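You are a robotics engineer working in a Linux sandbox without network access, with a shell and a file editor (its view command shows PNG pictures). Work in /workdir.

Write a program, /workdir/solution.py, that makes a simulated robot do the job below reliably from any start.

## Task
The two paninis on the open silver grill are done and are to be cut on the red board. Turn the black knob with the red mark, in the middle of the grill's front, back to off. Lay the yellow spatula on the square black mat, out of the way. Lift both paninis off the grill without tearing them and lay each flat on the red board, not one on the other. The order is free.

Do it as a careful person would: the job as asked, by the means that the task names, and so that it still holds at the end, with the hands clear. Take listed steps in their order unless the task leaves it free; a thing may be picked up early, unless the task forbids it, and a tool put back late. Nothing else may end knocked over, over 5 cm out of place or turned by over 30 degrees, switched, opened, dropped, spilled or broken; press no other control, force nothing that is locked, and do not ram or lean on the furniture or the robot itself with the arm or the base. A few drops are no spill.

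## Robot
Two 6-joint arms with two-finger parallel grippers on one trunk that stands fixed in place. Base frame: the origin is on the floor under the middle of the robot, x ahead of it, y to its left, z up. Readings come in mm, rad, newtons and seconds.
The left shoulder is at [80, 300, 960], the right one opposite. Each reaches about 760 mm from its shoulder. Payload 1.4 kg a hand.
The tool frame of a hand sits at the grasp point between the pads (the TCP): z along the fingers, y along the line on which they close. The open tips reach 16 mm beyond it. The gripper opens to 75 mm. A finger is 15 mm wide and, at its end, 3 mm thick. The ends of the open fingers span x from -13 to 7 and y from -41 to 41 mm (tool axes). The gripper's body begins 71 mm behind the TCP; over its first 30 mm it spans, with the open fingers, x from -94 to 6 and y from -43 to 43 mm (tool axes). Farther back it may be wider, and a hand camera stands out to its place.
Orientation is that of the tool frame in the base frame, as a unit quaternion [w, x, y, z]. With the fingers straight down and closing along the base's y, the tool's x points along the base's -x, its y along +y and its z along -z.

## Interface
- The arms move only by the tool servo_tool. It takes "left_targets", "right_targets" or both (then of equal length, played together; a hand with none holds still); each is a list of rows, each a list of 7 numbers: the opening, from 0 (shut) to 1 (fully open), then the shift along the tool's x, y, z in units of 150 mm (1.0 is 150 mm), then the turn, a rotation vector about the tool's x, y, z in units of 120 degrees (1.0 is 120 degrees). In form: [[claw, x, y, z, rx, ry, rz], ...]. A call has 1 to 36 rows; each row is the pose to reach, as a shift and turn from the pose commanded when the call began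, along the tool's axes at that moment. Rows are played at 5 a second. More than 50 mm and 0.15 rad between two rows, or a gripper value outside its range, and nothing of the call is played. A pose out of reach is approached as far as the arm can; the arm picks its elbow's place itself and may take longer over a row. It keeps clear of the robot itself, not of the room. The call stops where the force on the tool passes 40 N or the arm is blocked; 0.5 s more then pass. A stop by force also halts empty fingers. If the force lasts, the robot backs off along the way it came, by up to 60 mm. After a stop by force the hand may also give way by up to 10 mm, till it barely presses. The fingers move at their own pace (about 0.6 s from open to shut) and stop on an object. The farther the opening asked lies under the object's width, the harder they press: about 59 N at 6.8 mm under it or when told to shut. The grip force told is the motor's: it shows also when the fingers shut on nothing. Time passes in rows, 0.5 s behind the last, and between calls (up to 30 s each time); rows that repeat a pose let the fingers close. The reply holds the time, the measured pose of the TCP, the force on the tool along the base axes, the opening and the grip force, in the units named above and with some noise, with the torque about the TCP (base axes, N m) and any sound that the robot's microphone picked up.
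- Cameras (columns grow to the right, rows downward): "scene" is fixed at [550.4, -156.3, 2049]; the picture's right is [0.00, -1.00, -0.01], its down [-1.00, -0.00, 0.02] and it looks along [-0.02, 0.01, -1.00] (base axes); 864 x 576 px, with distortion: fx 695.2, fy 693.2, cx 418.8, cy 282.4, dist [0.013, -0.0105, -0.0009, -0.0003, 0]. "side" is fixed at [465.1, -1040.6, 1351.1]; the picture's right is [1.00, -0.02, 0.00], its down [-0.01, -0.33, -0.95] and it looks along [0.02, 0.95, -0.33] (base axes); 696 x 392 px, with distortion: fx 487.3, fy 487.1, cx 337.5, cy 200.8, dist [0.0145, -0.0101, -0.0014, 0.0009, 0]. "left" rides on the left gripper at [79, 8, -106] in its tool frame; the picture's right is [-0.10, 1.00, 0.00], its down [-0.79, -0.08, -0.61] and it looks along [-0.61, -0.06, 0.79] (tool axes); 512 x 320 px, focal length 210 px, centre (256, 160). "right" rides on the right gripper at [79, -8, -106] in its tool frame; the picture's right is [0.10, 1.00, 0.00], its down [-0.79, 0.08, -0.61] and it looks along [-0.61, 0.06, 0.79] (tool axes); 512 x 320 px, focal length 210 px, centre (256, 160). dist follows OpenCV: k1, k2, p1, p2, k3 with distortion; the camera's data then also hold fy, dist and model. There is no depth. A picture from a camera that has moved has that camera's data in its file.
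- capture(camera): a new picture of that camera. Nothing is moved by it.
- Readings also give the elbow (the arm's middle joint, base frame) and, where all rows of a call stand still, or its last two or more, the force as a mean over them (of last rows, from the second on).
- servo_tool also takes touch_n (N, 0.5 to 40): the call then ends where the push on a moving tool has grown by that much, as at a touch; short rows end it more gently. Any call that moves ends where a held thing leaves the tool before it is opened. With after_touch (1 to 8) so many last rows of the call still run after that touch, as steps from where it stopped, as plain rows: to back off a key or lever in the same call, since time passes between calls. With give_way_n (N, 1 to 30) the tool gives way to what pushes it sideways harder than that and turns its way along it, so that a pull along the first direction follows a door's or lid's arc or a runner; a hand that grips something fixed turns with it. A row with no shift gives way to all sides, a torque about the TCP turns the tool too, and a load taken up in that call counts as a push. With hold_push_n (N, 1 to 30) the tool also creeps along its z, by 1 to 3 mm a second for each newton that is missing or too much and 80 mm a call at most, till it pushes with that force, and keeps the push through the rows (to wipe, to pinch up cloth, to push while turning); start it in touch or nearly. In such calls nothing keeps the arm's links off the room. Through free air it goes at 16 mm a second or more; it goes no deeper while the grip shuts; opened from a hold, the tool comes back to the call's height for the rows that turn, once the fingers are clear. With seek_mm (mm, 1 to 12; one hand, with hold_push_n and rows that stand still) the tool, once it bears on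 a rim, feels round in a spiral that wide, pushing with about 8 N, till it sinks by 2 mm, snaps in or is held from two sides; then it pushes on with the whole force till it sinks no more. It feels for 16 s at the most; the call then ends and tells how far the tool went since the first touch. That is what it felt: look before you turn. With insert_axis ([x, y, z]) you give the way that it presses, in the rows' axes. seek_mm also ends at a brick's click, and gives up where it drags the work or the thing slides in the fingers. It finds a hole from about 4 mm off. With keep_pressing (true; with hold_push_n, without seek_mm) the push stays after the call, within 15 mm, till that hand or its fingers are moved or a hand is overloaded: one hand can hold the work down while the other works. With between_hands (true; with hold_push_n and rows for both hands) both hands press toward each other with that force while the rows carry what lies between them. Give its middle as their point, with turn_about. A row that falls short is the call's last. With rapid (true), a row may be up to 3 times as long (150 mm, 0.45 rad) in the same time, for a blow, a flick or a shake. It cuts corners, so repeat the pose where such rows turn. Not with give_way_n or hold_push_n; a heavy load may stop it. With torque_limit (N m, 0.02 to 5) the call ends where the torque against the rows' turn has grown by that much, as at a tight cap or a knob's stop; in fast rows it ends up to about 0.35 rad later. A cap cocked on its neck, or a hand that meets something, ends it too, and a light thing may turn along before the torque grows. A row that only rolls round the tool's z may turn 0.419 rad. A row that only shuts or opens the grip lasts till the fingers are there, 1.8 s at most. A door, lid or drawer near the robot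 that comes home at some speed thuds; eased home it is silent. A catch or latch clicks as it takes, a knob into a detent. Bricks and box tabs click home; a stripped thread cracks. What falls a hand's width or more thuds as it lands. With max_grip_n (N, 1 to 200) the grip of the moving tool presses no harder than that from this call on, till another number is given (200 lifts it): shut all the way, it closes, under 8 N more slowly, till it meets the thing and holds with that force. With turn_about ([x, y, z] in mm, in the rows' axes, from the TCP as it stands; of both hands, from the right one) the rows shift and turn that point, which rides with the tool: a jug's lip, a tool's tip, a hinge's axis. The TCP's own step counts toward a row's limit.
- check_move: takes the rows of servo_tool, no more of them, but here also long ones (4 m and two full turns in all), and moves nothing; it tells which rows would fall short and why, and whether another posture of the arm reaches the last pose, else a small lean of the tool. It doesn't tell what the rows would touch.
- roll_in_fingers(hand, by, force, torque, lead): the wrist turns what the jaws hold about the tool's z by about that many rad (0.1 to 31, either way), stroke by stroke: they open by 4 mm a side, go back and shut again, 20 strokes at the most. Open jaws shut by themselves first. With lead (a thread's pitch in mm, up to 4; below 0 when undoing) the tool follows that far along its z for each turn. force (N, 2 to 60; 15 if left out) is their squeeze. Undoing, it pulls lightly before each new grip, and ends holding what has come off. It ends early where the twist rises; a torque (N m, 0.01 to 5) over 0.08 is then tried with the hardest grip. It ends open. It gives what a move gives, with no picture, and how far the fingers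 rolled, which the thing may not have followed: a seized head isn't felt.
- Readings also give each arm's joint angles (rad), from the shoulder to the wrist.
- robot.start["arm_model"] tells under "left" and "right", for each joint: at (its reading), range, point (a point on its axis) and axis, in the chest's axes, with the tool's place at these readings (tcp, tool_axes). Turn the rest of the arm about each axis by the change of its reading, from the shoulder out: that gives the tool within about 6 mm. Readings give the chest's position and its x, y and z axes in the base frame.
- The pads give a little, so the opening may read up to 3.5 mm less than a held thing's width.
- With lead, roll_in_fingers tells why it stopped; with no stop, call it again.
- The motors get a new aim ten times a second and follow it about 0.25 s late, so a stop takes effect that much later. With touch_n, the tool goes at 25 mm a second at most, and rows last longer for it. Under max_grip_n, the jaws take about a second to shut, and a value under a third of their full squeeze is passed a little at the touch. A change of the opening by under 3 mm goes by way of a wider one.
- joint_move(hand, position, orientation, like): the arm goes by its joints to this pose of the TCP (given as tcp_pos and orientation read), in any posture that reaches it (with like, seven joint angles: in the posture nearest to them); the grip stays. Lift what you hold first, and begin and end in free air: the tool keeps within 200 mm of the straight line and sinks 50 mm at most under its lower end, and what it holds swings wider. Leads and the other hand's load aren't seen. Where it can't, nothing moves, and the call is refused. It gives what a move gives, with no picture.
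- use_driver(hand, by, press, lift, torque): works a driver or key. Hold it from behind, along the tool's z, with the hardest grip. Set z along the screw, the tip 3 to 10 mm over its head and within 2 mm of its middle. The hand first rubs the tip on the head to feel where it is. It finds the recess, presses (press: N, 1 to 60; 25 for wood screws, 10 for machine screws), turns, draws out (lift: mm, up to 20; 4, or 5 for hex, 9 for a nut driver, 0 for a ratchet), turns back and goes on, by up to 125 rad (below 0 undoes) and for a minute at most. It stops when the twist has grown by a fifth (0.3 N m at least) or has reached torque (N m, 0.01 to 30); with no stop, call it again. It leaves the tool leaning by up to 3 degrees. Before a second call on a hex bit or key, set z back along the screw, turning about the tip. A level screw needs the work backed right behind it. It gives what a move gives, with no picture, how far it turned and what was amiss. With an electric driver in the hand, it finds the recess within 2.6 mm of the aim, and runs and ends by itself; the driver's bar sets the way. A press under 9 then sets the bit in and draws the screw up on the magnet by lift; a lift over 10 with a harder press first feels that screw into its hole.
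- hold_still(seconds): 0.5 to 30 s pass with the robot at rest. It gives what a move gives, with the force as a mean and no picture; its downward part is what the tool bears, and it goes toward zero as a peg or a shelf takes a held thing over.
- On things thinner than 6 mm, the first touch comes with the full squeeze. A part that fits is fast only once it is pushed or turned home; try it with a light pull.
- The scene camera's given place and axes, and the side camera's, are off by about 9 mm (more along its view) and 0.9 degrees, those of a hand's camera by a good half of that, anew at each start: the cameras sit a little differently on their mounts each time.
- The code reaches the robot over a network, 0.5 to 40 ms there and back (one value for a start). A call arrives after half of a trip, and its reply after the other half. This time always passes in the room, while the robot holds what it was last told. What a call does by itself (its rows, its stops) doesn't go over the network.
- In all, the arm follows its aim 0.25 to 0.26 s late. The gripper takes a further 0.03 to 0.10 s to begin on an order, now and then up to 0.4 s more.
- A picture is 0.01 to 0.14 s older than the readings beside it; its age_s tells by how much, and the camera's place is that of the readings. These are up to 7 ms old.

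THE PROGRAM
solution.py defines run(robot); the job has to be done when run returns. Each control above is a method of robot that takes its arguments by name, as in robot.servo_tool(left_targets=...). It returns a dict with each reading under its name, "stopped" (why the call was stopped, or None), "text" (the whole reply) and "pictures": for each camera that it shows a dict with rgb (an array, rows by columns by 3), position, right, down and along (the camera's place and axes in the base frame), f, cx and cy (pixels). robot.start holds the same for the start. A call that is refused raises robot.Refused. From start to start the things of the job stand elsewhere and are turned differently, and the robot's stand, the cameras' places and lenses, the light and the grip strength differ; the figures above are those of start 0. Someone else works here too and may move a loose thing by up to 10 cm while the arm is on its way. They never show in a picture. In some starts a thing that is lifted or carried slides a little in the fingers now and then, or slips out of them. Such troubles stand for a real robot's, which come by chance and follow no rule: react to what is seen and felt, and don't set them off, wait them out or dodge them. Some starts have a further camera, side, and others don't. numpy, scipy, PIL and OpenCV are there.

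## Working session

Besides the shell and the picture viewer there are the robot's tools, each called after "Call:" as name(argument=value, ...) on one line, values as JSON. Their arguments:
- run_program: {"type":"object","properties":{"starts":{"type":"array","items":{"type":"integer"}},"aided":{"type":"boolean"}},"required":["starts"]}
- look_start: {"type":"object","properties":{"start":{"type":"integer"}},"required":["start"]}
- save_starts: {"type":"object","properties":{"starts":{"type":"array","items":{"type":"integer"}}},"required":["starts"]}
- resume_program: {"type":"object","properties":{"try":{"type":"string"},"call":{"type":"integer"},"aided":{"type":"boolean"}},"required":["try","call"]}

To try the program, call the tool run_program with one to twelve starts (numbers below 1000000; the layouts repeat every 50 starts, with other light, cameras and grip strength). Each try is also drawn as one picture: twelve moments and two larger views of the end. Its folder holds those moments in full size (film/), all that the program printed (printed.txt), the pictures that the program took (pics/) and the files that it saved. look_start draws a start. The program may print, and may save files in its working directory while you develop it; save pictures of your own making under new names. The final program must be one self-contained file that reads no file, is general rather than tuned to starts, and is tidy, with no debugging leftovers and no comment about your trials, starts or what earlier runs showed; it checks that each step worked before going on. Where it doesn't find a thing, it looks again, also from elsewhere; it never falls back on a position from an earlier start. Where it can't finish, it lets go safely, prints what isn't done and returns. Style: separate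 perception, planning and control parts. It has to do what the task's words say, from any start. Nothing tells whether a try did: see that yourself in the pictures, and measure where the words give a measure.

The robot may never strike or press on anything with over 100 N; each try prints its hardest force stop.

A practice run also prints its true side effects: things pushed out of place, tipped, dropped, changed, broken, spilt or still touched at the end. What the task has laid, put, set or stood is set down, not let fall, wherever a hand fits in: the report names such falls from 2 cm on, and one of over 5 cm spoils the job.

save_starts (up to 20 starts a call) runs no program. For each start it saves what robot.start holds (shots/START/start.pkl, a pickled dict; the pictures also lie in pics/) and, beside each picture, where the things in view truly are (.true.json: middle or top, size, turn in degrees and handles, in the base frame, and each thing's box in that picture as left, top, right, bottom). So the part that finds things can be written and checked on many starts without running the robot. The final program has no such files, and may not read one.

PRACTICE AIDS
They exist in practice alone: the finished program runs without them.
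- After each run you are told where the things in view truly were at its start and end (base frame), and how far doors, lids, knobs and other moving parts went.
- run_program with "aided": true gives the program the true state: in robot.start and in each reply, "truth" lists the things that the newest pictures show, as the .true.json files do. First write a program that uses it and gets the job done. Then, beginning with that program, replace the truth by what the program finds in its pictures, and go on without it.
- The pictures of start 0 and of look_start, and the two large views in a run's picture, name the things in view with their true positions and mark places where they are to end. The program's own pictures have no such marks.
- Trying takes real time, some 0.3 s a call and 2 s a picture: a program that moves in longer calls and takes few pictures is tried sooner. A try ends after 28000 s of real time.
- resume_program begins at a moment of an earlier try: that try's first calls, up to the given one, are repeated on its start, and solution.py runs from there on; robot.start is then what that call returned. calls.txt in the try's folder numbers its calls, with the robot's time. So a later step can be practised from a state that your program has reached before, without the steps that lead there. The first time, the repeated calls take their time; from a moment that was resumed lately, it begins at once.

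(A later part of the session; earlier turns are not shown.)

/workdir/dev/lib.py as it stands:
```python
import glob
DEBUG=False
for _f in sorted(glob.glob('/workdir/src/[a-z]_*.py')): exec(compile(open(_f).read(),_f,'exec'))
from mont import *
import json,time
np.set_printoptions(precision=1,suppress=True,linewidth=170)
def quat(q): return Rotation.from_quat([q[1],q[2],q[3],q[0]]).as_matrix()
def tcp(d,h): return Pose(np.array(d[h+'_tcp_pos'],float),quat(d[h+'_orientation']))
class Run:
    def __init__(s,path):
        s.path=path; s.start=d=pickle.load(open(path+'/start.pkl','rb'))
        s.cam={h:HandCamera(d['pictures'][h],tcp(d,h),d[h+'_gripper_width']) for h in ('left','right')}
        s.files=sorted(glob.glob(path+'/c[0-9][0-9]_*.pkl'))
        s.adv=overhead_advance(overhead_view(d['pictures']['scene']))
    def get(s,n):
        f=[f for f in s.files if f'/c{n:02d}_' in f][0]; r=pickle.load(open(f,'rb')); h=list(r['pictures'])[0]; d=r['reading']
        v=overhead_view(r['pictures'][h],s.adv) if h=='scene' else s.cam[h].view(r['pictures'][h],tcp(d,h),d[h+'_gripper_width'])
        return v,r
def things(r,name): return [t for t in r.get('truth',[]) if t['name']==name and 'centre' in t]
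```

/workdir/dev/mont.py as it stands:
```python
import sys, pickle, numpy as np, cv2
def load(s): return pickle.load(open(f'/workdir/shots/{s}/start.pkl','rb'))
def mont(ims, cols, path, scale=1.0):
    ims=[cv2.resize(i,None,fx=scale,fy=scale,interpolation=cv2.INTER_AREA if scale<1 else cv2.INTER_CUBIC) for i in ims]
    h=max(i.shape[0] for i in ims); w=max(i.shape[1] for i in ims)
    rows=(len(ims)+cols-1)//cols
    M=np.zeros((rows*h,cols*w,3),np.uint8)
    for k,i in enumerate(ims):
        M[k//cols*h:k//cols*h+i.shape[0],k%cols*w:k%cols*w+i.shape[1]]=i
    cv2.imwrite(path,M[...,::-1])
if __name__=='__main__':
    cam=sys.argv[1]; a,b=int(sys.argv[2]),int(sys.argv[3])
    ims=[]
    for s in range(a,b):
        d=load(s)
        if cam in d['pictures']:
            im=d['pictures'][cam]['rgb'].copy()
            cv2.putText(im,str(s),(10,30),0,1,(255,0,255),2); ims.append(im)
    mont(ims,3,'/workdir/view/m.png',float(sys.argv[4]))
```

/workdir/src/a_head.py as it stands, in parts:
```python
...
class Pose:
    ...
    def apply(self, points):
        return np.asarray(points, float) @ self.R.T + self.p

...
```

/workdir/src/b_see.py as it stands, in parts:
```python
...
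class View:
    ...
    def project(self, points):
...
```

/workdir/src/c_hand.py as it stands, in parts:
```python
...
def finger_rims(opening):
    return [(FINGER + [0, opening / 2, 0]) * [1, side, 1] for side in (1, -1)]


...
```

Call:
run_program(starts=[3,4,5,7,8,9], aided=true)

```text
start 3: the program ran to its end; ended at 139 s after 95 calls; force stops 0; side effects: none; picture: runs/009_start3/film.png
truly, at the start (base frame, mm): function dial middle [512.0, -518.0, 957.0], turned to 80.5 degrees (shut 0.0, open 80.0); high heat spatula middle [550.0, -181.0, 936.0], turned -90.0 degrees; table mat top [518.0, 241.0, 916.0], turned -91.0 degrees; panini middle [620.0, -457.0, 1024.0]; board top [550.0, -180.0, 921.0], turned 0.0 degrees; panini middle [616.0, -590.0, 1024.0]; table mat middle [518.0, 241.0, 913.0], turned -91.0 degrees; heat dial middle [512.0, -590.0, 956.0], turned to 216.0 degrees (shut 0.0, open 216.0); dinner plate middle [550.0, 600.0, 922.0], turned -90.0 degrees; top right drawer unit drawer middle [542.0, -590.0, 778.0], slid to 0.0 (shut 0.0, open 475.0); panini grill middle [650.0, -520.0, 974.0], turned -90.0 degrees; left cabinet drawer middle [542.0, 555.0, 778.0], slid to 0.0 (shut 0.0, open 475.0); plastic board middle [550.0, -180.0, 915.0], turned 0.0 degrees
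truly, at the end (base frame, mm): function dial middle [512.0, -518.0, 957.0], turned to 0.4 degrees (shut 0.0, open 80.0); high heat spatula middle [522.0, 236.0, 932.0], turned -51.0 degrees; table mat top [517.0, 240.0, 916.0], turned -91.0 degrees; panini middle [617.0, -167.0, 941.0]; board top [550.0, -180.0, 921.0], turned 0.0 degrees; panini middle [477.0, -211.0, 941.0]; heat dial middle [512.0, -590.0, 956.0], turned to 216.0 degrees (shut 0.0, open 216.0); dinner plate middle [550.0, 600.0, 922.0], turned -90.0 degrees; panini grill middle [650.0, -520.0, 974.0], turned -90.0 degrees; table mat middle [517.0, 240.0, 913.0], turned -91.0 degrees; left cabinet drawer middle [542.0, 555.0, 778.0], slid to 0.0 (shut 0.0, open 475.0); top right drawer unit drawer middle [542.0, -590.0, 778.0], slid to 0.0 (shut 0.0, open 475.0); drip drawer middle [660.0, -632.0, 929.0], slid to 0.0 (shut 0.0, open 95.0); plastic board middle [550.0, -180.0, 915.0], turned 0.0 degrees
truly, parts that move: function dial turns from 0 (shut) to 80 (open) degrees: 80.5 at the start, 0.4 to 80.5 on the way, 0.4 at the end; heat dial turns from 0 (shut) to 216 (open) degrees: 216 at the start, 216 to 216 on the way, 216 at the end; top right drawer unit drawer slides from 0 (shut) to 475 (open) mm: 0 at the start, 0 to 0 on the way, 0 at the end; left cabinet drawer slides from 0 (shut) to 475 (open) mm: 0 at the start, 0 to 0 on the way, 0 at the end; drip drawer slides from 0 (shut) to 95 (open) mm: 0 at the start, 0 to 0 on the way, 0 at the end; second right drawer unit drawer slides from 0 (shut) to 475 (open) mm: 0 at the start, 0 to 0 on the way, 0 at the end; upper grill plate turns from 0 (shut) to 21 (open) degrees: 2.6 at the start, 1.5 to 2.6 on the way, 1.5 at the end;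 grill lid turns from 0 (shut) to 90 (open) degrees: 90 at the start, 90 to 90 on the way, 90 at the end
                                                                                                                                                                                                                                                                                                                                                                                                                                                                                                                                                                                                                                                                                                                                                                                                                                                                                                                                                                                                                                                                                                                                                                                                                                                                                                                                                                                                                                                                                                                                                                                                                                                                                                                                                                                                                                                                                                                                                                                                                                                                                                                                                                                                                                                                                                                                                                                       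                                                                                                                                                                                                          END

start 4: the program ran to its end; ended at 413 s after 272 calls; force stops 0; side effects: none; picture: runs/009_start4/film.png
truly, at the start (base frame, mm): function dial middle [512.0, -518.0, 957.0], turned to 80.5 degrees (shut 0.0, open 80.0); high heat spatula middle [550.0, -181.0, 936.0], turned -90.0 degrees; table mat top [472.0, 156.0, 916.0], turned -8.0 degrees; panini middle [620.0, -457.0, 1024.0]; board top [550.0, -180.0, 921.0], turned 0.0 degrees; panini middle [616.0, -590.0, 1024.0]; table mat middle [472.0, 156.0, 913.0], turned -8.0 degrees; heat dial middle [512.0, -590.0, 956.0], turned to 216.0 degrees (shut 0.0, open 216.0); dinner plate middle [550.0, 600.0, 922.0], turned -90.0 degrees; top right drawer unit drawer middle [542.0, -590.0, 778.0], slid to 0.0 (shut 0.0, open 475.0); panini grill middle [650.0, -520.0, 974.0], turned -90.0 degrees; left cabinet drawer middle [542.0, 555.0, 778.0], slid to 0.0 (shut 0.0, open 475.0); plastic board middle [550.0, -180.0, 915.0], turned 0.0 degrees
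truly, at the end (base frame, mm): function dial middle [512.0, -518.0, 957.0], turned to 80.5 degrees (shut 0.0, open 80.0); high heat spatula middle [550.0, -182.0, 936.0], turned -90.0 degrees; table mat top [472.0, 156.0, 916.0], turned -8.0 degrees; panini middle [435.0, -167.0, 941.0]; board top [550.0, -180.0, 921.0], turned 0.0 degrees; panini middle [643.0, -620.0, 1025.0]; heat dial middle [512.0, -590.0, 956.0], turned to 216.0 degrees (shut 0.0, open 216.0); dinner plate middle [550.0, 600.0, 922.0], turned -90.0 degrees; panini grill middle [650.0, -520.0, 974.0], turned -90.0 degrees; top right drawer unit drawer middle [542.0, -590.0, 778.0], slid to 0.0 (shut 0.0, open 475.0); left cabinet drawer middle [542.0, 555.0, 778.0], slid to 0.0 (shut 0.0, open 475.0); table mat middle [472.0, 156.0, 913.0], turned -8.0 degrees
truly, parts that move: function dial turns from 0 (shut) to 80 (open) degrees: 80.5 at the start, 80.4 to 80.5 on the way, 80.5 at the end; heat dial turns from 0 (shut) to 216 (open) degrees: 216 at the start, 216 to 216 on the way, 216 at the end; top right drawer unit drawer slides from 0 (shut) to 475 (open) mm: 0 at the start, 0 to 0 on the way, 0 at the end; left cabinet drawer slides from 0 (shut) to 475 (open) mm: 0 at the start, 0 to 0 on the way, 0 at the end; drip drawer slides from 0 (shut) to 95 (open) mm: 0 at the start, 0 to 0 on the way, 0 at the end; second right drawer unit drawer slides from 0 (shut) to 475 (open) mm: 0 at the start, 0 to 0 on the way, 0 at the end; upper grill plate turns from 0 (shut) to 21 (open) degrees: 2.6 at the start, -3.2 to 2.6 on the way, -3.2 at the end; grill lid turns from 0 (shut) to 90 (open) degrees: 90 at the start, 90 to 90 on the way, 90 at the end
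                                                                                                                                                                                                                                                                                                                                                                                                                                                                                                                                                                                                                                                                                                                                                                                                                                                                                                                                                                                                                                                                                                                                                                                                                                                                                                                                                                                                                                                                                                                                                                                                                                                                                                                                                                                                                                                                                                                                                                                                                                                                                                                                                                                                                                                                                                                                                                                                                                                                                                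                                                                                                 END

start 5: the program ran to its end; ended at 303 s after 225 calls; force stops 0; side effects: none; picture: runs/009_start5/film.png
truly, at the start (base frame, mm): function dial middle [512.0, -468.0, 957.0], turned to 80.5 degrees (shut 0.0, open 80.0); high heat spatula middle [550.0, -131.0, 936.0], turned -90.0 degrees; table mat top [539.0, 251.0, 916.0], turned 48.0 degrees; panini middle [620.0, -407.0, 1024.0]; board top [550.0, -130.0, 921.0], turned 0.0 degrees; panini middle [616.0, -540.0, 1024.0]; table mat middle [539.0, 251.0, 913.0], turned 48.0 degrees; heat dial middle [512.0, -540.0, 956.0], turned to 216.0 degrees (shut 0.0, open 216.0); top right drawer unit drawer middle [542.0, -540.0, 778.0], slid to 0.0 (shut 0.0, open 475.0); panini grill middle [650.0, -470.0, 974.0], turned -90.0 degrees; middle cabinet drawer middle [542.0, 35.0, 778.0], slid to 0.0 (shut 0.0, open 475.0); dinner plate middle [550.0, 650.0, 922.0], turned -90.0 degrees
truly, at the end (base frame, mm): function dial middle [512.0, -468.0, 957.0], turned to -0.5 degrees (shut 0.0, open 80.0); high heat spatula middle [533.0, 246.0, 932.0], turned 2.0 degrees; table mat top [539.0, 251.0, 916.0], turned 48.0 degrees; panini middle [677.0, -409.0, 1024.0]; board top [552.0, -133.0, 921.0], turned 0.0 degrees; panini middle [616.0, -540.0, 1024.0]; heat dial middle [512.0, -540.0, 956.0], turned to 216.0 degrees (shut 0.0, open 216.0); dinner plate middle [550.0, 650.0, 922.0], turned -90.0 degrees; panini grill middle [650.0, -470.0, 974.0], turned -90.0 degrees; top right drawer unit drawer middle [542.0, -540.0, 778.0], slid to 0.0 (shut 0.0, open 475.0); table mat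 middle [539.0, 251.0, 913.0], turned 48.0 degrees; drip drawer middle [660.0, -582.0, 929.0], slid to 0.0 (shut 0.0, open 95.0)
truly, parts that move: function dial turns from 0 (shut) to 80 (open) degrees: 80.5 at the start, -1.9 to 80.5 on the way, -0.5 at the end; heat dial turns from 0 (shut) to 216 (open) degrees: 216 at the start, 216 to 216 on the way, 216 at the end; top right drawer unit drawer slides from 0 (shut) to 475 (open) mm: 0 at the start, 0 to 0 on the way, 0 at the end; middle cabinet drawer slides from 0 (shut) to 475 (open) mm: 0 at the start, 0 to 0 on the way, 0 at the end; drip drawer slides from 0 (shut) to 95 (open) mm: 0 at the start, 0 to 0 on the way, 0 at the end; second right drawer unit drawer slides from 0 (shut) to 475 (open) mm: 0 at the start, 0 to 0 on the way, 0 at the end; upper grill plate turns from 0 (shut) to 21 (open) degrees: 2.6 at the start, 2.1 to 2.6 on the way, 2.1 at the end; grill lid turns from 0 (shut) to 90 (open) degrees: 90 at the start, 90 to 90 on the way, 90 at the end
                                                                                                                                                                                                                                                                                                                                                                                                                                                                                                                                                                                                                                                                                                                                                                                                                                                                                                                                                                                                                                                                                                                                                                                                                                                                                                                                                                                                         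                                                                                                                                                                                                                                                                                                                                                                                                                                                                                                                                                                                                                                                                                                                                                                                                                                                                                                                                                                                                                                                                                                                                                                                        END

start 7: the program ran to its end; ended at 194 s after 114 calls; force stops 0; side effects: none; picture: runs/009_start7/film.png
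truly, at the start (base frame, mm): function dial middle [512.0, -518.0, 957.0], turned to 80.5 degrees (shut 0.0, open 80.0); high heat spatula middle [550.0, -181.0, 936.0], turned -90.0 degrees; table mat top [483.0, 168.0, 916.0], turned 89.0 degrees; panini middle [620.0, -457.0, 1024.0]; board top [550.0, -180.0, 921.0], turned 0.0 degrees; panini middle [616.0, -590.0, 1024.0]; table mat middle [483.0, 168.0, 913.0], turned 89.0 degrees; heat dial middle [512.0, -590.0, 956.0], turned to 216.0 degrees (shut 0.0, open 216.0); dinner plate middle [550.0, 600.0, 922.0], turned -90.0 degrees; top right drawer unit drawer middle [542.0, -590.0, 778.0], slid to 0.0 (shut 0.0, open 475.0); panini grill middle [650.0, -520.0, 974.0], turned -90.0 degrees; left cabinet drawer middle [542.0, 555.0, 778.0], slid to 0.0 (shut 0.0, open 475.0); plastic board middle [550.0, -180.0, 915.0], turned 0.0 degrees
truly, at the end (base frame, mm): function dial middle [512.0, -518.0, 957.0], turned to -0.1 degrees (shut 0.0, open 80.0); high heat spatula middle [550.0, -181.0, 936.0], turned -90.0 degrees; table mat top [483.0, 168.0, 916.0], turned 89.0 degrees; panini middle [449.0, -195.0, 941.0]; board top [550.0, -180.0, 921.0], turned 0.0 degrees; panini middle [678.0, -192.0, 941.0]; heat dial middle [512.0, -590.0, 956.0], turned to 216.0 degrees (shut 0.0, open 216.0); dinner plate middle [550.0, 600.0, 922.0], turned -90.0 degrees; panini grill middle [650.0, -520.0, 974.0], turned -90.0 degrees; top right drawer unit drawer middle [542.0, -590.0, 778.0], slid to 0.0 (shut 0.0, open 475.0); left cabinet drawer middle [542.0, 555.0, 778.0], slid to 0.0 (shut 0.0, open 475.0); table mat middle [483.0, 168.0, 913.0], turned 89.0 degrees; drip drawer middle [660.0, -632.0,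 929.0], slid to -0.0 (shut 0.0, open 95.0); plastic board middle [550.0, -180.0, 915.0], turned 0.0 degrees
truly, parts that move: function dial turns from 0 (shut) to 80 (open) degrees: 80.5 at the start, -0.6 to 80.5 on the way, -0.1 at the end; heat dial turns from 0 (shut) to 216 (open) degrees: 216 at the start, 216 to 216 on the way, 216 at the end; top right drawer unit drawer slides from 0 (shut) to 475 (open) mm: 0 at the start, 0 to 0 on the way, 0 at the end; left cabinet drawer slides from 0 (shut) to 475 (open) mm: 0 at the start, 0 to 0 on the way, 0 at the end; drip drawer slides from 0 (shut) to 95 (open) mm: 0 at the start, 0 to 0 on the way, -0 at the end; second right drawer unit drawer slides from 0 (shut) to 475 (open) mm: 0 at the start, 0 to 0 on the way, 0 at the end; upper grill plate turns from 0 (shut) to 21 (open) degrees: 2.6 at the start, 0.8 to 2.6 on the way, 0.8 at the end; grill lid turns from 0 (shut) to 90 (open) degrees: 90 at the start, 90 to 90 on the way, 90 at the end
                                                                                                                                                                                                                                                                                                                                                                                                                                                                                                                                                                                                                                                                                                                                                                                                                                                                                                                                                                                                                                                                                                                                                                                                                                                                                                                                                                                                                              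                                                                                                                                                                                                                                                                                                                                                                                                                                                                                                                                                                                                                                                                                                                                                                                                                                                                                                                                                                                                                                                                                                                                                                   END

start 8: the program ran to its end; ended at 254 s after 178 calls; force stops 0; side effects: none; picture: runs/009_start8/film.png
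truly, at the start (base frame, mm): function dial middle [512.0, -518.0, 957.0], turned to 80.5 degrees (shut 0.0, open 80.0); high heat spatula middle [550.0, -181.0, 936.0], turned -90.0 degrees; table mat top [572.0, 245.0, 916.0], turned -75.0 degrees; panini middle [620.0, -457.0, 1024.0]; board top [550.0, -180.0, 921.0], turned 0.0 degrees; panini middle [616.0, -590.0, 1024.0]; table mat middle [572.0, 245.0, 913.0], turned -75.0 degrees; heat dial middle [512.0, -590.0, 956.0], turned to 216.0 degrees (shut 0.0, open 216.0); dinner plate middle [550.0, 600.0, 922.0], turned -90.0 degrees; top right drawer unit drawer middle [542.0, -590.0, 778.0], slid to 0.0 (shut 0.0, open 475.0); panini grill middle [650.0, -520.0, 974.0], turned -90.0 degrees; left cabinet drawer middle [542.0, 555.0, 778.0], slid to 0.0 (shut 0.0, open 475.0); plastic board middle [550.0, -180.0, 915.0], turned 0.0 degrees
truly, at the end (base frame, mm): function dial middle [512.0, -518.0, 957.0], turned to -0.0 degrees (shut 0.0, open 80.0); high heat spatula middle [578.0, 245.0, 932.0], turned -29.0 degrees; table mat top [572.0, 245.0, 916.0], turned -75.0 degrees; panini middle [602.0, -157.0, 941.0]; board top [550.0, -180.0, 921.0], turned 0.0 degrees; panini middle [686.0, -631.0, 1026.0]; heat dial middle [512.0, -590.0, 956.0], turned to 216.0 degrees (shut 0.0, open 216.0); dinner plate middle [550.0, 600.0, 922.0], turned -90.0 degrees; panini grill middle [650.0, -520.0, 974.0], turned -90.0 degrees; top right drawer unit drawer middle [542.0, -590.0, 778.0], slid to 0.0 (shut 0.0, open 475.0); table mat middle [572.0, 245.0, 913.0], turned -75.0 degrees
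truly, parts that move: function dial turns from 0 (shut) to 80 (open) degrees: 80.5 at the start, -0 to 80.5 on the way, -0 at the end; heat dial turns from 0 (shut) to 216 (open) degrees: 216 at the start, 216 to 216 on the way, 216 at the end; top right drawer unit drawer slides from 0 (shut) to 475 (open) mm: 0 at the start, 0 to 0 on the way, 0 at the end; left cabinet drawer slides from 0 (shut) to 475 (open) mm: 0 at the start, 0 to 0 on the way, 0 at the end; second right drawer unit drawer slides from 0 (shut) to 475 (open) mm: 0 at the start, 0 to 0 on the way, 0 at the end; upper grill plate turns from 0 (shut) to 21 (open) degrees: 2.6 at the start, 0.4 to 2.6 on the way, 0.4 at the end; grill lid turns from 0 (shut) to 90 (open) degrees: 90 at the start, 90 to 90 on the way, 90 at the end; middle cabinet drawer slides from 0 (shut) to 475 (open) mm: 0 at the start, 0 to 0 on the way, 0 at the end
                                                                                                                                                                                                                                                                                                                                                                                                                                                                                                                                                                                                                                                                                                                                                                                                                                                                                                                                                                                                                                                                                                                                                                                                                                                                                                                                                                                                                                                                                                                                     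                                                                                                                                                                                                                                                                                                                                                                                                                                                                                                                                                                                                                                                                                                                                                                                                                                                                                                                                                                                                                                                            END

start 9: the program ran to its end; ended at 320 s after 245 calls; force stops 1, the hardest at 40 N; side effects: none; picture: runs/009_start9/film.png
truly, at the start (base frame, mm): function dial middle [512.0, -518.0, 957.0], turned to 80.5 degrees (shut 0.0, open 80.0); high heat spatula middle [550.0, -181.0, 936.0], turned -90.0 degrees; table mat top [483.0, 174.0, 916.0], turned 91.0 degrees; panini middle [620.0, -457.0, 1024.0]; board top [550.0, -180.0, 921.0], turned 0.0 degrees; panini middle [616.0, -590.0, 1024.0]; table mat middle [483.0, 174.0, 913.0], turned 91.0 degrees; heat dial middle [512.0, -590.0, 956.0], turned to 216.0 degrees (shut 0.0, open 216.0); dinner plate middle [550.0, 600.0, 922.0], turned -90.0 degrees; top right drawer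 unit drawer middle [542.0, -590.0, 778.0], slid to 0.0 (shut 0.0, open 475.0); panini grill middle [650.0, -520.0, 974.0], turned -90.0 degrees; left cabinet drawer middle [542.0, 555.0, 778.0], slid to 0.0 (shut 0.0, open 475.0); plastic board middle [550.0, -180.0, 915.0], turned 0.0 degrees
truly, at the end (base frame, mm): function dial middle [512.0, -518.0, 957.0], turned to -0.2 degrees (shut 0.0, open 80.0); high heat spatula middle [473.0, 157.0, 932.0], turned -135.0 degrees; table mat top [483.0, 174.0, 916.0], turned 91.0 degrees; panini middle [633.0, -485.0, 1024.0]; board top [550.0, -180.0, 921.0], turned 0.0 degrees; panini middle [616.0, -590.0, 1024.0]; heat dial middle [512.0, -590.0, 956.0], turned to 216.0 degrees (shut 0.0, open 216.0); dinner plate middle [550.0, 600.0, 922.0], turned -90.0 degrees; panini grill middle [650.0, -520.0, 974.0], turned -90.0 degrees; top right drawer unit drawer middle [542.0, -590.0, 778.0], slid to 0.0 (shut 0.0, open 475.0); table mat middle [483.0, 174.0, 913.0], turned 91.0 degrees; drip drawer middle [660.0, -632.0, 929.0], slid to 0.0 (shut 0.0, open 95.0); plastic board middle [550.0, -180.0, 915.0], turned 0.0 degrees
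truly, parts that move: function dial turns from 0 (shut) to 80 (open) degrees: 80.5 at the start, -0.6 to 80.5 on the way, -0.2 at the end; heat dial turns from 0 (shut) to 216 (open) degrees: 216 at the start, 216 to 216 on the way, 216 at the end; top right drawer unit drawer slides from 0 (shut) to 475 (open) mm: 0 at the start, 0 to 0 on the way, 0 at the end; left cabinet drawer slides from 0 (shut) to 475 (open) mm: 0 at the start, 0 to 0 on the way, 0 at the end; drip drawer slides from 0 (shut) to 95 (open) mm: 0 at the start, 0 to 0 on the way, 0 at the end; second right drawer unit drawer slides from 0 (shut) to 475 (open) mm: 0 at the start, 0 to 0 on the way, 0 at the end; upper grill plate turns from 0 (shut) to 21 (open) degrees: 2.6 at the start, 1.2 to 2.6 on the way, 1.2 at the end; grill lid turns from 0 (shut) to 90 (open) degrees: 90 at the start, 90 to 90 on the way, 90 at the end
                                                                                                                                                                                                                                                                                                                                                                                                                                                                                                                                                                                                                                                                                                                                                                                                                                                                                                                                                                                                                                                                                                                                                                                                                                                                                                                                                                                                                                                                                                                                            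                                                                                                                                                                                                                                                                                                                                                                                                                                                                                                                                                                                                                                                                                                                                                                                                                                                                                                                                                                                                                                                     END
```

```bash
cd /workdir/runs; for s in 4 7; do echo == $s; grep -E "^(knob|spatula|paninis|Not|SCENE|GRIP|PINCH|Trace)|share|shut" 009_start$s/printed.txt | cut -c1-170 | uniq | head -42; done
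```

```text
== 4
   knob share 0.88 [ 527.3 -519.8  942.4] casing 4.5 angle 84.0 lit True
   knob share 0.83 [ 534.8 -522.9  948.1] casing 1.0 angle 80.0 lit True
16.5 r shut n2 p[ 513 -526  950] e[-1.4 -0.4 -1.7] 0.7d F[-4  0  0] M[-14  19   2] w20.6 g16.2 K80.5  
knob: the fingers missed the knob's bar
SCENE G [ 650 -521 1004]0 B [ 554 -183  921]0 M [475 154 916]-8 S [ 555 -183  916]90 -331 [('[ 625 -591 1004]-54', -343), ('[ 627 -457 1004]-35', -199)]
   knob share 0.81 [ 526.1 -517.   944.9] casing 0.0 angle 81.0 lit True
   knob share 0.83 [ 534.4 -522.2  947.5] casing 0.5 angle 80.0 lit True
39.7 r shut n2 p[ 513 -525  950] e[-1.1  0.1 -1.5] 0.8d F[-2  0  0] M[-3 18 -1] w21.1 g16.1   
knob: the fingers missed the knob's bar
SCENE G [ 650 -521 1004]0 B [ 554 -183  921]0 M [475 154 916]-8 S [ 555 -183  916]90 -331 [('[ 625 -591 1004]-54', -343), ('[ 627 -457 1004]-35', -199)]
   knob share 0.83 [ 527.8 -516.9  944.1] casing 0.0 angle 81.0 lit True
   knob share 0.83 [ 536.8 -523.7  947.5] casing 0.5 angle 81.0 lit True
64.8 r shut n2 p[ 514 -530  951] e[-2.6 -3.   0.1] 0.5d F[-6 -1  3] M[-10  29   2] w19.2 g16.3   
knob: the fingers missed the knob's bar
SCENE G [ 650 -521 1004]0 B [ 554 -183  921]0 M [475 154 916]-8 S [ 555 -183  916]90 -331 [('[ 625 -591 1004]-54', -343), ('[ 627 -457 1004]-35', -199)]
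   knob share 0.83 [ 526.7 -516.8  944.7] casing 0.0 angle 79.0 lit True
   knob share 0.83 [ 536.1 -523.   947.5] casing 0.5 angle 80.0 lit True
88.1 r shut n2 p[ 513 -525  949] e[-2.5  1.2 -1.9] 1.4d F[-8  4  1] M[-21  20  -5] w21.6 g15.9   
knob: the fingers missed the knob's bar
SCENE G [ 650 -521 1004]0 B [ 554 -183  921]0 M [475 154 916]-8 S [ 555 -183  916]90 -331 [('[ 625 -591 1004]-54', -343), ('[ 627 -457 1004]-35', -199)]
   spatula share 0.95 [-13.3  14.8 -17.5] -3.7
spatula: the right hand fell short of its aim
SCENE G [ 650 -521 1004]0 B [ 554 -183  921]0 M [475 154 916]-8 S [ 555 -183  916]90 -331 [('[ 625 -591 1004]-55', -343), ('[ 627 -457 1004]-35', -199)]
   spatula share 0.94 [-13.7  16.5 -17.3] -3.7
spatula: the right hand fell short of its aim
SCENE G [ 650 -521 1004]0 B [ 554 -183  921]0 M [475 154 916]-8 S [ 555 -183  916]90 -331 [('[ 625 -591 1004]-55', -343), ('[ 627 -457 1004]-35', -199)]
   spatula share 0.96 [-13.6  17.5 -17.4] -3.8
spatula: the right hand fell short of its aim
SCENE G [ 650 -521 1004]0 B [ 554 -183  921]0 M [475 154 916]-8 S [ 555 -183  916]90 -331 [('[ 625 -591 1004]-55', -343), ('[ 627 -457 1004]-35', -199)]
   spatula share 0.94 [-14.2  16.8 -17. ] -3.8
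spatula: the right hand fell short of its aim
SCENE G [ 650 -521 1004]0 B [ 554 -183  921]0 M [475 154 916]-8 S [ 555 -183  916]90 -331 [('[ 625 -591 1004]-55', -343), ('[ 628 -457 1004]-35', -199)]
   spatula share 0.97 [-14.1  15.3 -17.7] -3.5
spatula: the right hand fell short of its aim
SCENE G [ 650 -521 1004]0 B [ 554 -183  921]0 M [475 154 916]-8 S [ 555 -183  916]90 -331 [('[ 625 -592 1004]-55', -343), ('[ 628 -457 1004]-35', -199)]
   spatula share 0.93 [-14.5  17.1 -17.1] -3.7
spatula: the right hand fell short of its aim
SCENE G [ 650 -521 1004]0 B [ 554 -183  921]0 M [475 154 916]-8 S [ 555 -183  916]90 -331 [('[ 626 -592 1004]-55', -343), ('[ 628 -458 1004]-35', -199)]
   spatula share 0.95 [-14.3  16.1 -17.6] -3.7
spatula: the right hand fell short of its aim
SCENE G [ 650 -521 1004]0 B [ 554 -183  921]0 M [475 154 916]-8 S [ 555 -183  916]90 -331 [('[ 626 -592 1004]-55', -343), ('[ 628 -458 1004]-34', -199)]
   spatula share 0.93 [-13.9  17.  -17.2] -3.7
== 7
   knob share 0.92 [ 513.9 -521.5  962.5] casing -1.5 angle 84.0 lit True
   knob share 0.83 [ 511.2 -522.4  958.5] casing -0.5 angle 82.0 lit True
12.6 r shut n2 p[ 492 -527  964] e[ 1.7 -1.3  1.6] 0.5d F[-2  2  0] M[-17   4  -2] w7.9 g45.3   
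   knob share 0.92 [ 512.3 -522.2  962.8] casing 0.0 angle -2.0 lit False
SCENE G [ 637 -523 1004]-0 B [ 544 -185  921]0 M [477 162 916]-91 S [ 545 -186  916]90 -351 [('[ 613 -593 1004]-54', -343), ('[ 615 -459 1004]-35', -199)]
   spatula share 0.99 [  6.2  20.  -10.1] 0.2
spatula: the right hand fell short of its aim
SCENE G [ 637 -523 1004]-0 B [ 544 -185  921]0 M [477 162 916]-91 S [ 545 -186  916]90 -351 [('[ 613 -593 1004]-54', -343), ('[ 615 -459 1004]-35', -198)]
   spatula share 0.99 [  7.   22.  -10.4] 0.2
spatula: the right hand fell short of its aim
SCENE G [ 637 -523 1004]-0 B [ 544 -185  921]0 M [477 162 916]-91 S [ 545 -186  916]90 -351 [('[ 613 -593 1004]-54', -343), ('[ 615 -459 1004]-35', -198)]
   spatula share 0.99 [  7.   22.3 -11. ] 0.1
spatula: the right hand fell short of its aim
SCENE G [ 637 -523 1004]-0 B [ 544 -185  921]0 M [477 162 916]-91 S [ 545 -186  916]90 -351 [('[ 613 -593 1004]-54', -343), ('[ 615 -459 1004]-35', -197)]
   spatula share 0.98 [  5.9  22.3 -11.3] 0.5
spatula: the right hand fell short of its aim
SCENE G [ 637 -523 1004]-0 B [ 544 -185  921]0 M [477 162 916]-91 S [ 545 -186  916]90 -351 [('[ 613 -593 1004]-55', -343), ('[ 615 -459 1004]-35', -197)]
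   spatula share 0.98 [  6.8  19.9 -10.6] 0.2
spatula: the right hand fell short of its aim
SCENE G [ 637 -523 1004]-0 B [ 544 -185  921]0 M [477 162 916]-91 S [ 545 -186  916]90 -351 [('[ 613 -593 1004]-55', -343), ('[ 615 -459 1004]-35', -199)]
   spatula share 0.99 [ 7.5 19.9 -9.9] 0.3
spatula: the right hand fell short of its aim
SCENE G [ 637 -523 1004]-0 B [ 544 -185  921]0 M [477 162 916]-91 S [ 545 -186  916]90 -351 [('[ 613 -593 1004]-55', -343), ('[ 615 -459 1004]-35', -197)]
   spatula share 0.99 [  7.4  20.4 -10.1] 0.3
spatula: the right hand fell short of its aim
SCENE G [ 637 -523 1004]-0 B [ 544 -185  921]0 M [477 162 916]-91 S [ 545 -186  916]90 -351 [('[ 613 -593 1004]-55', -343), ('[ 615 -459 1004]-35', -197)]
   spatula share 0.99 [  7.   20.6 -10.5] 0.2
spatula: the right hand fell short of its aim
SCENE G [ 637 -523 1004]-0 B [ 544 -185  921]0 M [477 162 916]-91 S [ 545 -186  916]90 -351 [('[ 613 -593 1004]-55', -343), ('[ 615 -459 1004]-35', -199)]
PINCH Pinch(hand='right', heading=0, tilt=45) [ 615.3 -458.9 1004. ] -35.22555820776447
GRIP 12.0
   panini share 0.88 [-2.2  5.1 11.1] [-0.2 -2.3 -2.8]
   panini share 0.89 [-2.  -1.2 -2.6] [-0.2 -1.5 -3.4]
148.7 r shut n2 p[ 589 -438 1033] e[ 2.7 -0.5  0.7] 1.2d F[2 0 2] M[0 7 2] w48.2 g7.5 P630,-463,1024  
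SCENE G [ 637 -523 1004]-0 B [ 544 -185  921]0 M [477 162 916]-91 S [ 545 -186  916]90 -351 [('[ 613 -593 1004]-55', -343), ('[ 445 -199  921]-47', 35)]
PINCH Pinch(hand='right', heading=15, tilt=55) [ 613.3 -593.  1004. ] -54.92472796278766
GRIP 16.0
   panini share 0.91 [-3.1  9.1 10.8] [-0.4 -1.3 -0.7]
   panini share 0.79 [ 1.1 -2.5 -2.4] [-0.2 -0.3 -0.4]
175.5 r shut n2 p[ 591 -566 1030] e[ 2.8  1.4 -0.8] 1.1d F[-9  4  0] M[-2 -1 10] w43.9 g9.5 P633,-607,1025  
SCENE G [ 637 -523 1004]0 B [ 544 -185  921]0 M [477 162 916]-91 S [ 545 -186  916]90 -351 [('[ 679 -197  921]-39', 0), ('[ 445 -199  921]-47', 34)]
Not done: the spatula is not on the mat.
```

```bash
cd /workdir/runs; for s in 3 5 8 9; do echo == $s; sed -n '/^PINCH/,$p' 009_start$s/printed.txt | grep -E "^(knob|spatula|paninis|Not|GRIP|Trace)|shut|move n[89]|stopped" | cut -c1-140 | uniq | head -22; done
```

```text
== 3
GRIP 12.0
91.0 r shut n2 p[ 583 -433 1027] e[1.5 0.1 1.6] 0.3d F[-1  1  1] M[7 3 3] w49.7 g7.5 P622,-461,1024  
93.6 r move n8 p[ 564 -426 1058] e[ -5.8  -1.9 -17.7] 3.4d F[-5  0 -4] M[ 2 -1  2] w44.8 g7.5 P600,-456,1042  
101.2 r move n8 p[ 577 -140  946] e[ 7.3 -0.2  7.9] 2.1d F[6 4 4] M[ 1 -2  0] w43.2 g7.4 P617,-167,941  
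GRIP 16.0
121.5 r shut n2 p[ 589 -557 1021] e[ 5.  -3.2  0.8] 1.1d F[-6  2  0] M[-5 -2  2] w40.5 g9.1 K0.6 P628,-603,1025  
124.0 r move n8 p[ 574 -549 1047] e[  0.6  -5.6 -23.7] 2.7d F[-9  4 -6] M[-2 -3 -5] w32.1 g12.6 K0.5 P612,-595,1038  
133.8 r move n9 p[ 429 -178  946] e[-0.6  0.9 13.2] 2.1d F[0 1 2] M[-6 11  6] w27.5 g13.3 P476,-210,944  
== 5
GRIP 34.0
95.1 r shut n2 p[ 591 -382 1035] e[5.8 0.8 4.4] 1.3d F[6 0 4] M[-2 12  3] w20.0 g22.8 P636,-409,1025  
101.9 r shut n2 p[ 596 -388 1032] e[1.8 0.7 1.3] 0.6d F[-4  0  0] M[-1  0 -2] w18.1 g23.8 P640,-417,1025  
paninis: the fingers found no good hold on it
GRIP 34.0
119.8 r shut n2 p[ 614 -396 1034] e[ 3.  -0.4  2.1] 0.5d F[-2  1  0] M[1 7 2] w28.4 g20.5 P644,-416,1025  
125.2 r shut n2 p[ 623 -402 1034] e[ 3.7 -0.5  2.8] 0.9d F[-1  0  0] M[-1 -1  0] w28.4 g23.9 P645,-416,1025  
paninis: the fingers found no good hold on it
GRIP 34.0
142.8 r shut n2 p[ 620 -402 1034] e[ 2.8 -0.5  2.2] 0.5d F[6 0 3] M[ 0  4 -2] w27.8 g21.6 P645,-417,1025  
148.9 r shut n2 p[ 630 -407 1032] e[3.4 0.2 0.8] 0.4d F[-3  2  0] M[ 6 -1 -4] w25.4 g29.8 P649,-416,1025  
paninis: the fingers found no good hold on it
GRIP 34.0
167.6 r shut n2 p[ 621 -398 1033] e[1.3 0.5 2.3] 0.4d F[6 0 4] M[0 8 0] w23.0 g25.0 P651,-415,1025  
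173.5 r shut n2 p[ 630 -403 1033] e[2.1 0.6 1.8] 0.3d F[7 0 5] M[ 0 14 -6] w26.7 g24.6 P652,-414,1025  
paninis: the fingers found no good hold on it
GRIP 34.0
192.6 r shut n2 p[ 625 -403 1030] e[ 1.4 -0.5 -1.5] 0.1d F[-7  1  0] M[1 1 6] w24.3 g25.9 P652,-417,1025  
198.9 r shut n2 p[ 635 -408 1034] e[ 2.4 -1.3  2.4] 0.7d F[12 -1  7] M[ 4  6 -1] w24.3 g30.3 P655,-417,1025  
paninis: the fingers found no good hold on it
GRIP 34.0
216.5 r shut n2 p[ 634 -406 1035] e[4.1 1.2 2.9] 1.0d F[0 0 2] M[ 2 10 -1] w24.0 g25.1 P659,-415,1025  
== 8
GRIP 20.0
145.3 r shut n2 p[ 589 -437 1025] e[0.1 0.4 1. ] 0.2d F[-9  2 -1] M[-8 -3 -5] w37.1 g12.1 P627,-462,1025  
151.9 r shut n2 p[ 600 -443 1025] e[3.3 0.7 1.1] 0.6d F[11 -2  5] M[ 7  4 -5] w39.4 g13.6 P630,-464,1025  
paninis: the fingers found no good hold on it
GRIP 20.0
170.4 r shut n2 p[ 605 -445 1023] e[ 1.9 -2.   2.3] 0.6d F[8 0 5] M[5 9 2] w38.0 g13.6 P633,-468,1024  
176.1 r shut n2 p[ 611 -451 1023] e[ 0.  -1.6  2. ] 0.3d F[-3  1  0] M[ 5  4 -1] w42.1 g12.8 P633,-469,1024  
179.1 r move n8 p[ 595 -442 1060] e[ -4.1  -2.4 -10.9] 2.5d F[-5  1 -3] M[  6  14 -11] w35.5 g15.8 P616,-462,1057  
187.6 r move n9 p[ 577 -142  941] e[ 5.9 -1.2  6.6] 2.2d F[4 3 2] M[-1  1 -2] w32.0 g16.4 P601,-156,942  
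GRIP 26.0
208.0 r shut n2 p[ 593 -573 1018] e[ 1.5 -6.   1.4] 1.6d F[-11   5   0] M[  2 -15   6] w29.9 g15.4 P631,-611,1025  
213.4 r shut n2 p[ 606 -569 1018] e[6.9 5.2 1.2] 1.7d F[ 8 -1  5] M[11  7 14] w38.0 g11.6 P642,-605,1025  
214.4 r shut n2 p[ 607 -567 1018] e[8.2 6.7 0.9] 2.2d F[-3  4  1] M[-6 -5 -4] w32.2 g15.3 P643,-603,1025  
paninis: the fingers found no good hold on it
GRIP 26.0
233.6 r shut n2 p[ 656 -603 1034] e[ 0.5 -0.3  0.8] 0.4d F[-3  2  0] M[  1 -15   3] w55.3 g6.6 P685,-628,1026  
234.5 r shut n2 p[ 654 -604 1036] e[-0.9 -0.8  2.4] 0.3d F[0 1 0] M[-2 -7  0] w43.4 g9.2 P684,-630,1026  
235.5 r shut n2 p[ 655 -604 1037] e[-0.5 -0.9  3.4] 0.5d F[0 1 0] M[ 1 -7 -2] w36.4 g14.1 P684,-630,1027  
239.4 r shut n2 p[ 655 -604 1036] e[-9.2  3.8  2.5] 0.5d F[0 1 1] M[ 6  6 -1] w52.0 g4.4   right hand out of reach, approached as far as the
240.2 r shut n2 p[ 655 -604 1037] e[-8.8  3.2  3.4] 0.7d F[-1  1  0] M[5 9 0] w43.7 g8.7 P684,-631,1026  right hand out of reach, approached
241.3 r shut n2 p[ 656 -605 1038] e[-8.3  2.9  4.2] 0.9d F[0 1 1] M[-4  8 -2] w33.1 g15.0 P684,-631,1027  right hand out of reach, approache
paninis: the fingers found no good hold on it
== 9
GRIP 34.0
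134.3 r shut n2 p[ 590 -442 1035] e[ 2.5 -0.4  4.2] 0.7d F[6 0 4] M[ 2 10 -3] w22.6 g22.9 P626,-465,1025  stops so far: 1, the hardest at 40
139.4 r shut n2 p[ 597 -447 1035] e[ 0.7 -0.5  3.8] 0.3d F[-3  1  0] M[0 1 2] w26.3 g21.2 P627,-467,1026  stops so far: 1, the hardest at 40
paninis: the fingers found no good hold on it
GRIP 34.0
156.6 r shut n2 p[ 606 -451 1028] e[ 2.3 -3.4 -0.1] 0.8d F[1 0 2] M[6 7 3] w27.8 g24.0 P629,-470,1025  stops so far: 1, the hardest at 40 N
161.6 r shut n2 p[ 615 -459 1030] e[ 3.4 -5.1  1.8] 1.0d F[-5  1  0] M[-8 -4  2] w27.8 g25.7 P630,-472,1025  stops so far: 1, the hardest at
paninis: the fingers found no good hold on it
GRIP 34.0
178.9 r shut n2 p[ 606 -454 1031] e[ 2.3 -0.5  3.3] 0.7d F[6 0 5] M[ 7 12  4] w25.5 g24.2 P630,-474,1025  stops so far: 1, the hardest at 40
183.7 r shut n2 p[ 612 -460 1031] e[ 2.  -0.   2.6] 0.6d F[-11   2   0] M[ 1 -7  3] w26.6 g25.8 P629,-474,1025  stops so far: 1, the hardest
paninis: the fingers found no good hold on it
GRIP 34.0
200.4 r shut n2 p[ 606 -458 1035] e[1.1 0.  3.5] 1.0d F[2 0 3] M[3 4 1] w23.3 g26.1 P629,-476,1025  stops so far: 1, the hardest at 40 N
205.2 r shut n2 p[ 613 -464 1035] e[0.8 0.7 3.6] 1.2d F[ 8 -1  4] M[ 7 14  2] w26.6 g23.9 P629,-477,1025  stops so far: 1, the hardest at 40
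paninis: the fingers found no good hold on it
GRIP 34.0
222.6 r shut n2 p[ 604 -457 1032] e[ 2.7 -0.4  4.2] 1.0d F[ 6 -1  3] M[ 5 12 -2] w22.9 g26.8 P630,-477,1025  stops so far: 1, the hardest at
227.3 r shut n2 p[ 610 -464 1030] e[ 1.7 -0.7  2. ] 0.6d F[-11   3   0] M[-5 -6 -1] w27.4 g24.6 P629,-478,1025  stops so far: 1, the hardest
paninis: the fingers found no good hold on it
GRIP 34.0
244.2 r shut n2 p[ 607 -460 1033] e[ 4.4 -0.5  2.4] 0.6d F[4 0 3] M[ 6 12  6] w22.9 g26.5 P631,-479,1025  stops so far: 1, the hardest at 40
```

```bash
cd /workdir/runs; grep -m1 -B3 -A6 "spatula share" 009_start7/printed.txt | cut -c1-330;  grep -m1 -B3 -A4 "spatula share" 009_start4/printed.txt | cut -c1-330; head -12 009_start4/printed.txt | cut -c1-150; cd ../dev; cat > t9.py <<'E'
from lib import *
import sys
ims=[]
for run,ns in [a.split(':') for a in sys.argv[1:]]:
    r=Run('/workdir/runs/'+run); print(run,{h:c.mount_shift for h,c in r.cam.items()})
    for n in ns.split(','):
        v,rep=r.get(int(n)); h=list(rep['pictures'])[0]; T=tcp(rep['reading'],h)
        im=cv2.resize(v.rgb,None,fx=1.5,fy=1.5,interpolation=cv2.INTER_CUBIC)
        for rim in finger_rims(rep['reading'][h+'_gripper_width']):
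            cv2.polylines(im,[((v.project(T.apply(rim))+0.5)*1.5*16-8).astype(np.int32)],True,(0,255,0),1,cv2.LINE_AA,4)
        ims.append(im)
mont(ims,2,'/workdir/view/m.png',1.0)
E
grep -m1 -B1 "spatula share" ../runs/009_start[47]/printed.txt | grep pic; python3 t9.py 009_start4:2,3,17 009_start7:6
```

```text
SCENE G [ 637 -523 1004]-0 B [ 544 -185  921]0 M [477 162 916]-91 S [ 545 -186  916]90 -351 [('[ 613 -593 1004]-54', -343), ('[ 615 -459 1004]-35', -199)]
31.8 r travel n21 p[ 538 -233  998] e[-0.5 -2.1 -0.1] 0.6d F[ 7 -1  2] M[-6 12 -4] w74.9 g0.0   
   pic c06_right
   spatula share 0.99 [  6.2  20.  -10.1] 0.2
33.6 r move n3 p[ 549 -231  981] e[  2.1 -27.9  27.6] 6.9d F[ 0 -4 12] M[-140   15  -47] w50.8 g0.0   
spatula: the right hand fell short of its aim
34.6 r open n1 p[ 549 -231  981] e[-0.1  0.1 -0.1] 0.0d F[-1 -4 12] M[-125   12  -48] w74.9 g0.1   
35.7 r move n3 p[ 541 -229 1000] e[ -0.7  24.2 -27.5] 6.3d F[-10   2  -3] M[-9 -1 -3] w74.9 g0.0   
40.5 r travel n21 p[ 276 -502 1054] e[ 5.6 -2.2 -5.7] 1.2d F[0 1 0] M[-4  0  4] w74.9 g0.1   
   pic c07_scene
SCENE G [ 650 -521 1004]0 B [ 554 -183  921]0 M [475 154 916]-8 S [ 555 -183  916]90 -331 [('[ 625 -591 1004]-54', -343), ('[ 627 -457 1004]-35', -199)]
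102.3 r travel n21 p[ 548 -230 1001] e[-0.1 -2.4  2.2] 0.6d F[ 4 -1  2] M[-3 11 -5] w74.9 g0.0 A550,-180,915  
   pic c17_right
   spatula share 0.95 [-13.3  14.8 -17.5] -3.7
103.8 r move n4 p[ 560 -224  977] e[ 23.7 -18.9  30.5] 9.9d F[ 5 -2 10] M[-125    6  -13] w53.8 g0.0   
spatula: the right hand fell short of its aim
104.8 r open n1 p[ 560 -223  977] e[-0.2  0.1 -0.2] 0.0d F[-2 -2  6] M[-89  -5   3] w74.9 g0.0   
105.9 r move n3 p[ 531 -231  992] e[-18.1  14.9 -29.8] 9.7d F[-6  2 -3] M[-10  -4  -6] w74.9 g0.1   
3.1 r travel n8 p[ 424 -512  974] e[-0.4 -2.4  3.7] 0.8d F[ 0 -1  2] M[ 2 12 -8] w74.9 g0.0 K80.5 S550,-181,936/-90.0/1 P620,-457,1024 P616,-590,1024 
   pic c01_right
   knob share 0.88 [ 527.3 -519.8  942.4] casing 4.5 angle 84.0 lit True
7.5 r travel n18 p[ 484 -523  955] e[ 1.6 -0.5  5. ] 1.1d F[-1  0  2] M[ 7  9 -6] w49.9 g0.1   
8.3 r settle n1 p[ 482 -523  950] e[-0.2 -0.1 -0.4] 0.3d F[0 2 1] M[-8  2 -8] w49.9 g0.2   
   pic c02_right
   knob share 0.83 [ 534.8 -522.9  948.1] casing 1.0 angle 80.0 lit True
10.1 r move n6 p[ 510 -525  950] e[-4.3  1.1 -2.3] 1.3d F[-4  2  1] M[-1 -1  3] w25.9 g0.0   
10.8 r settle n1 p[ 513 -526  951] e[-0.9  0.1 -1.2] 0.5d F[-6  5  1] M[-4 -8 -6] w25.9 g0.0 K80.4  
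   pic c03_right
16.5 r shut n2 p[ 513 -526  950] e[-1.4 -0.4 -1.7] 0.7d F[-4  0  0] M[-14  19   2] w20.6 g16.2 K80.5  
knob: the fingers missed the knob's bar
../runs/009_start4/printed.txt-   pic c17_right
../runs/009_start7/printed.txt-   pic c06_right
009_start4 {'left': array([ 7.7, -1.9, -2.6]), 'right': array([-1.5, -3.6, -5.7])}
009_start7 {'left': array([0., 0., 0.]), 'right': array([-5.2, -0.7,  5.7])}
```

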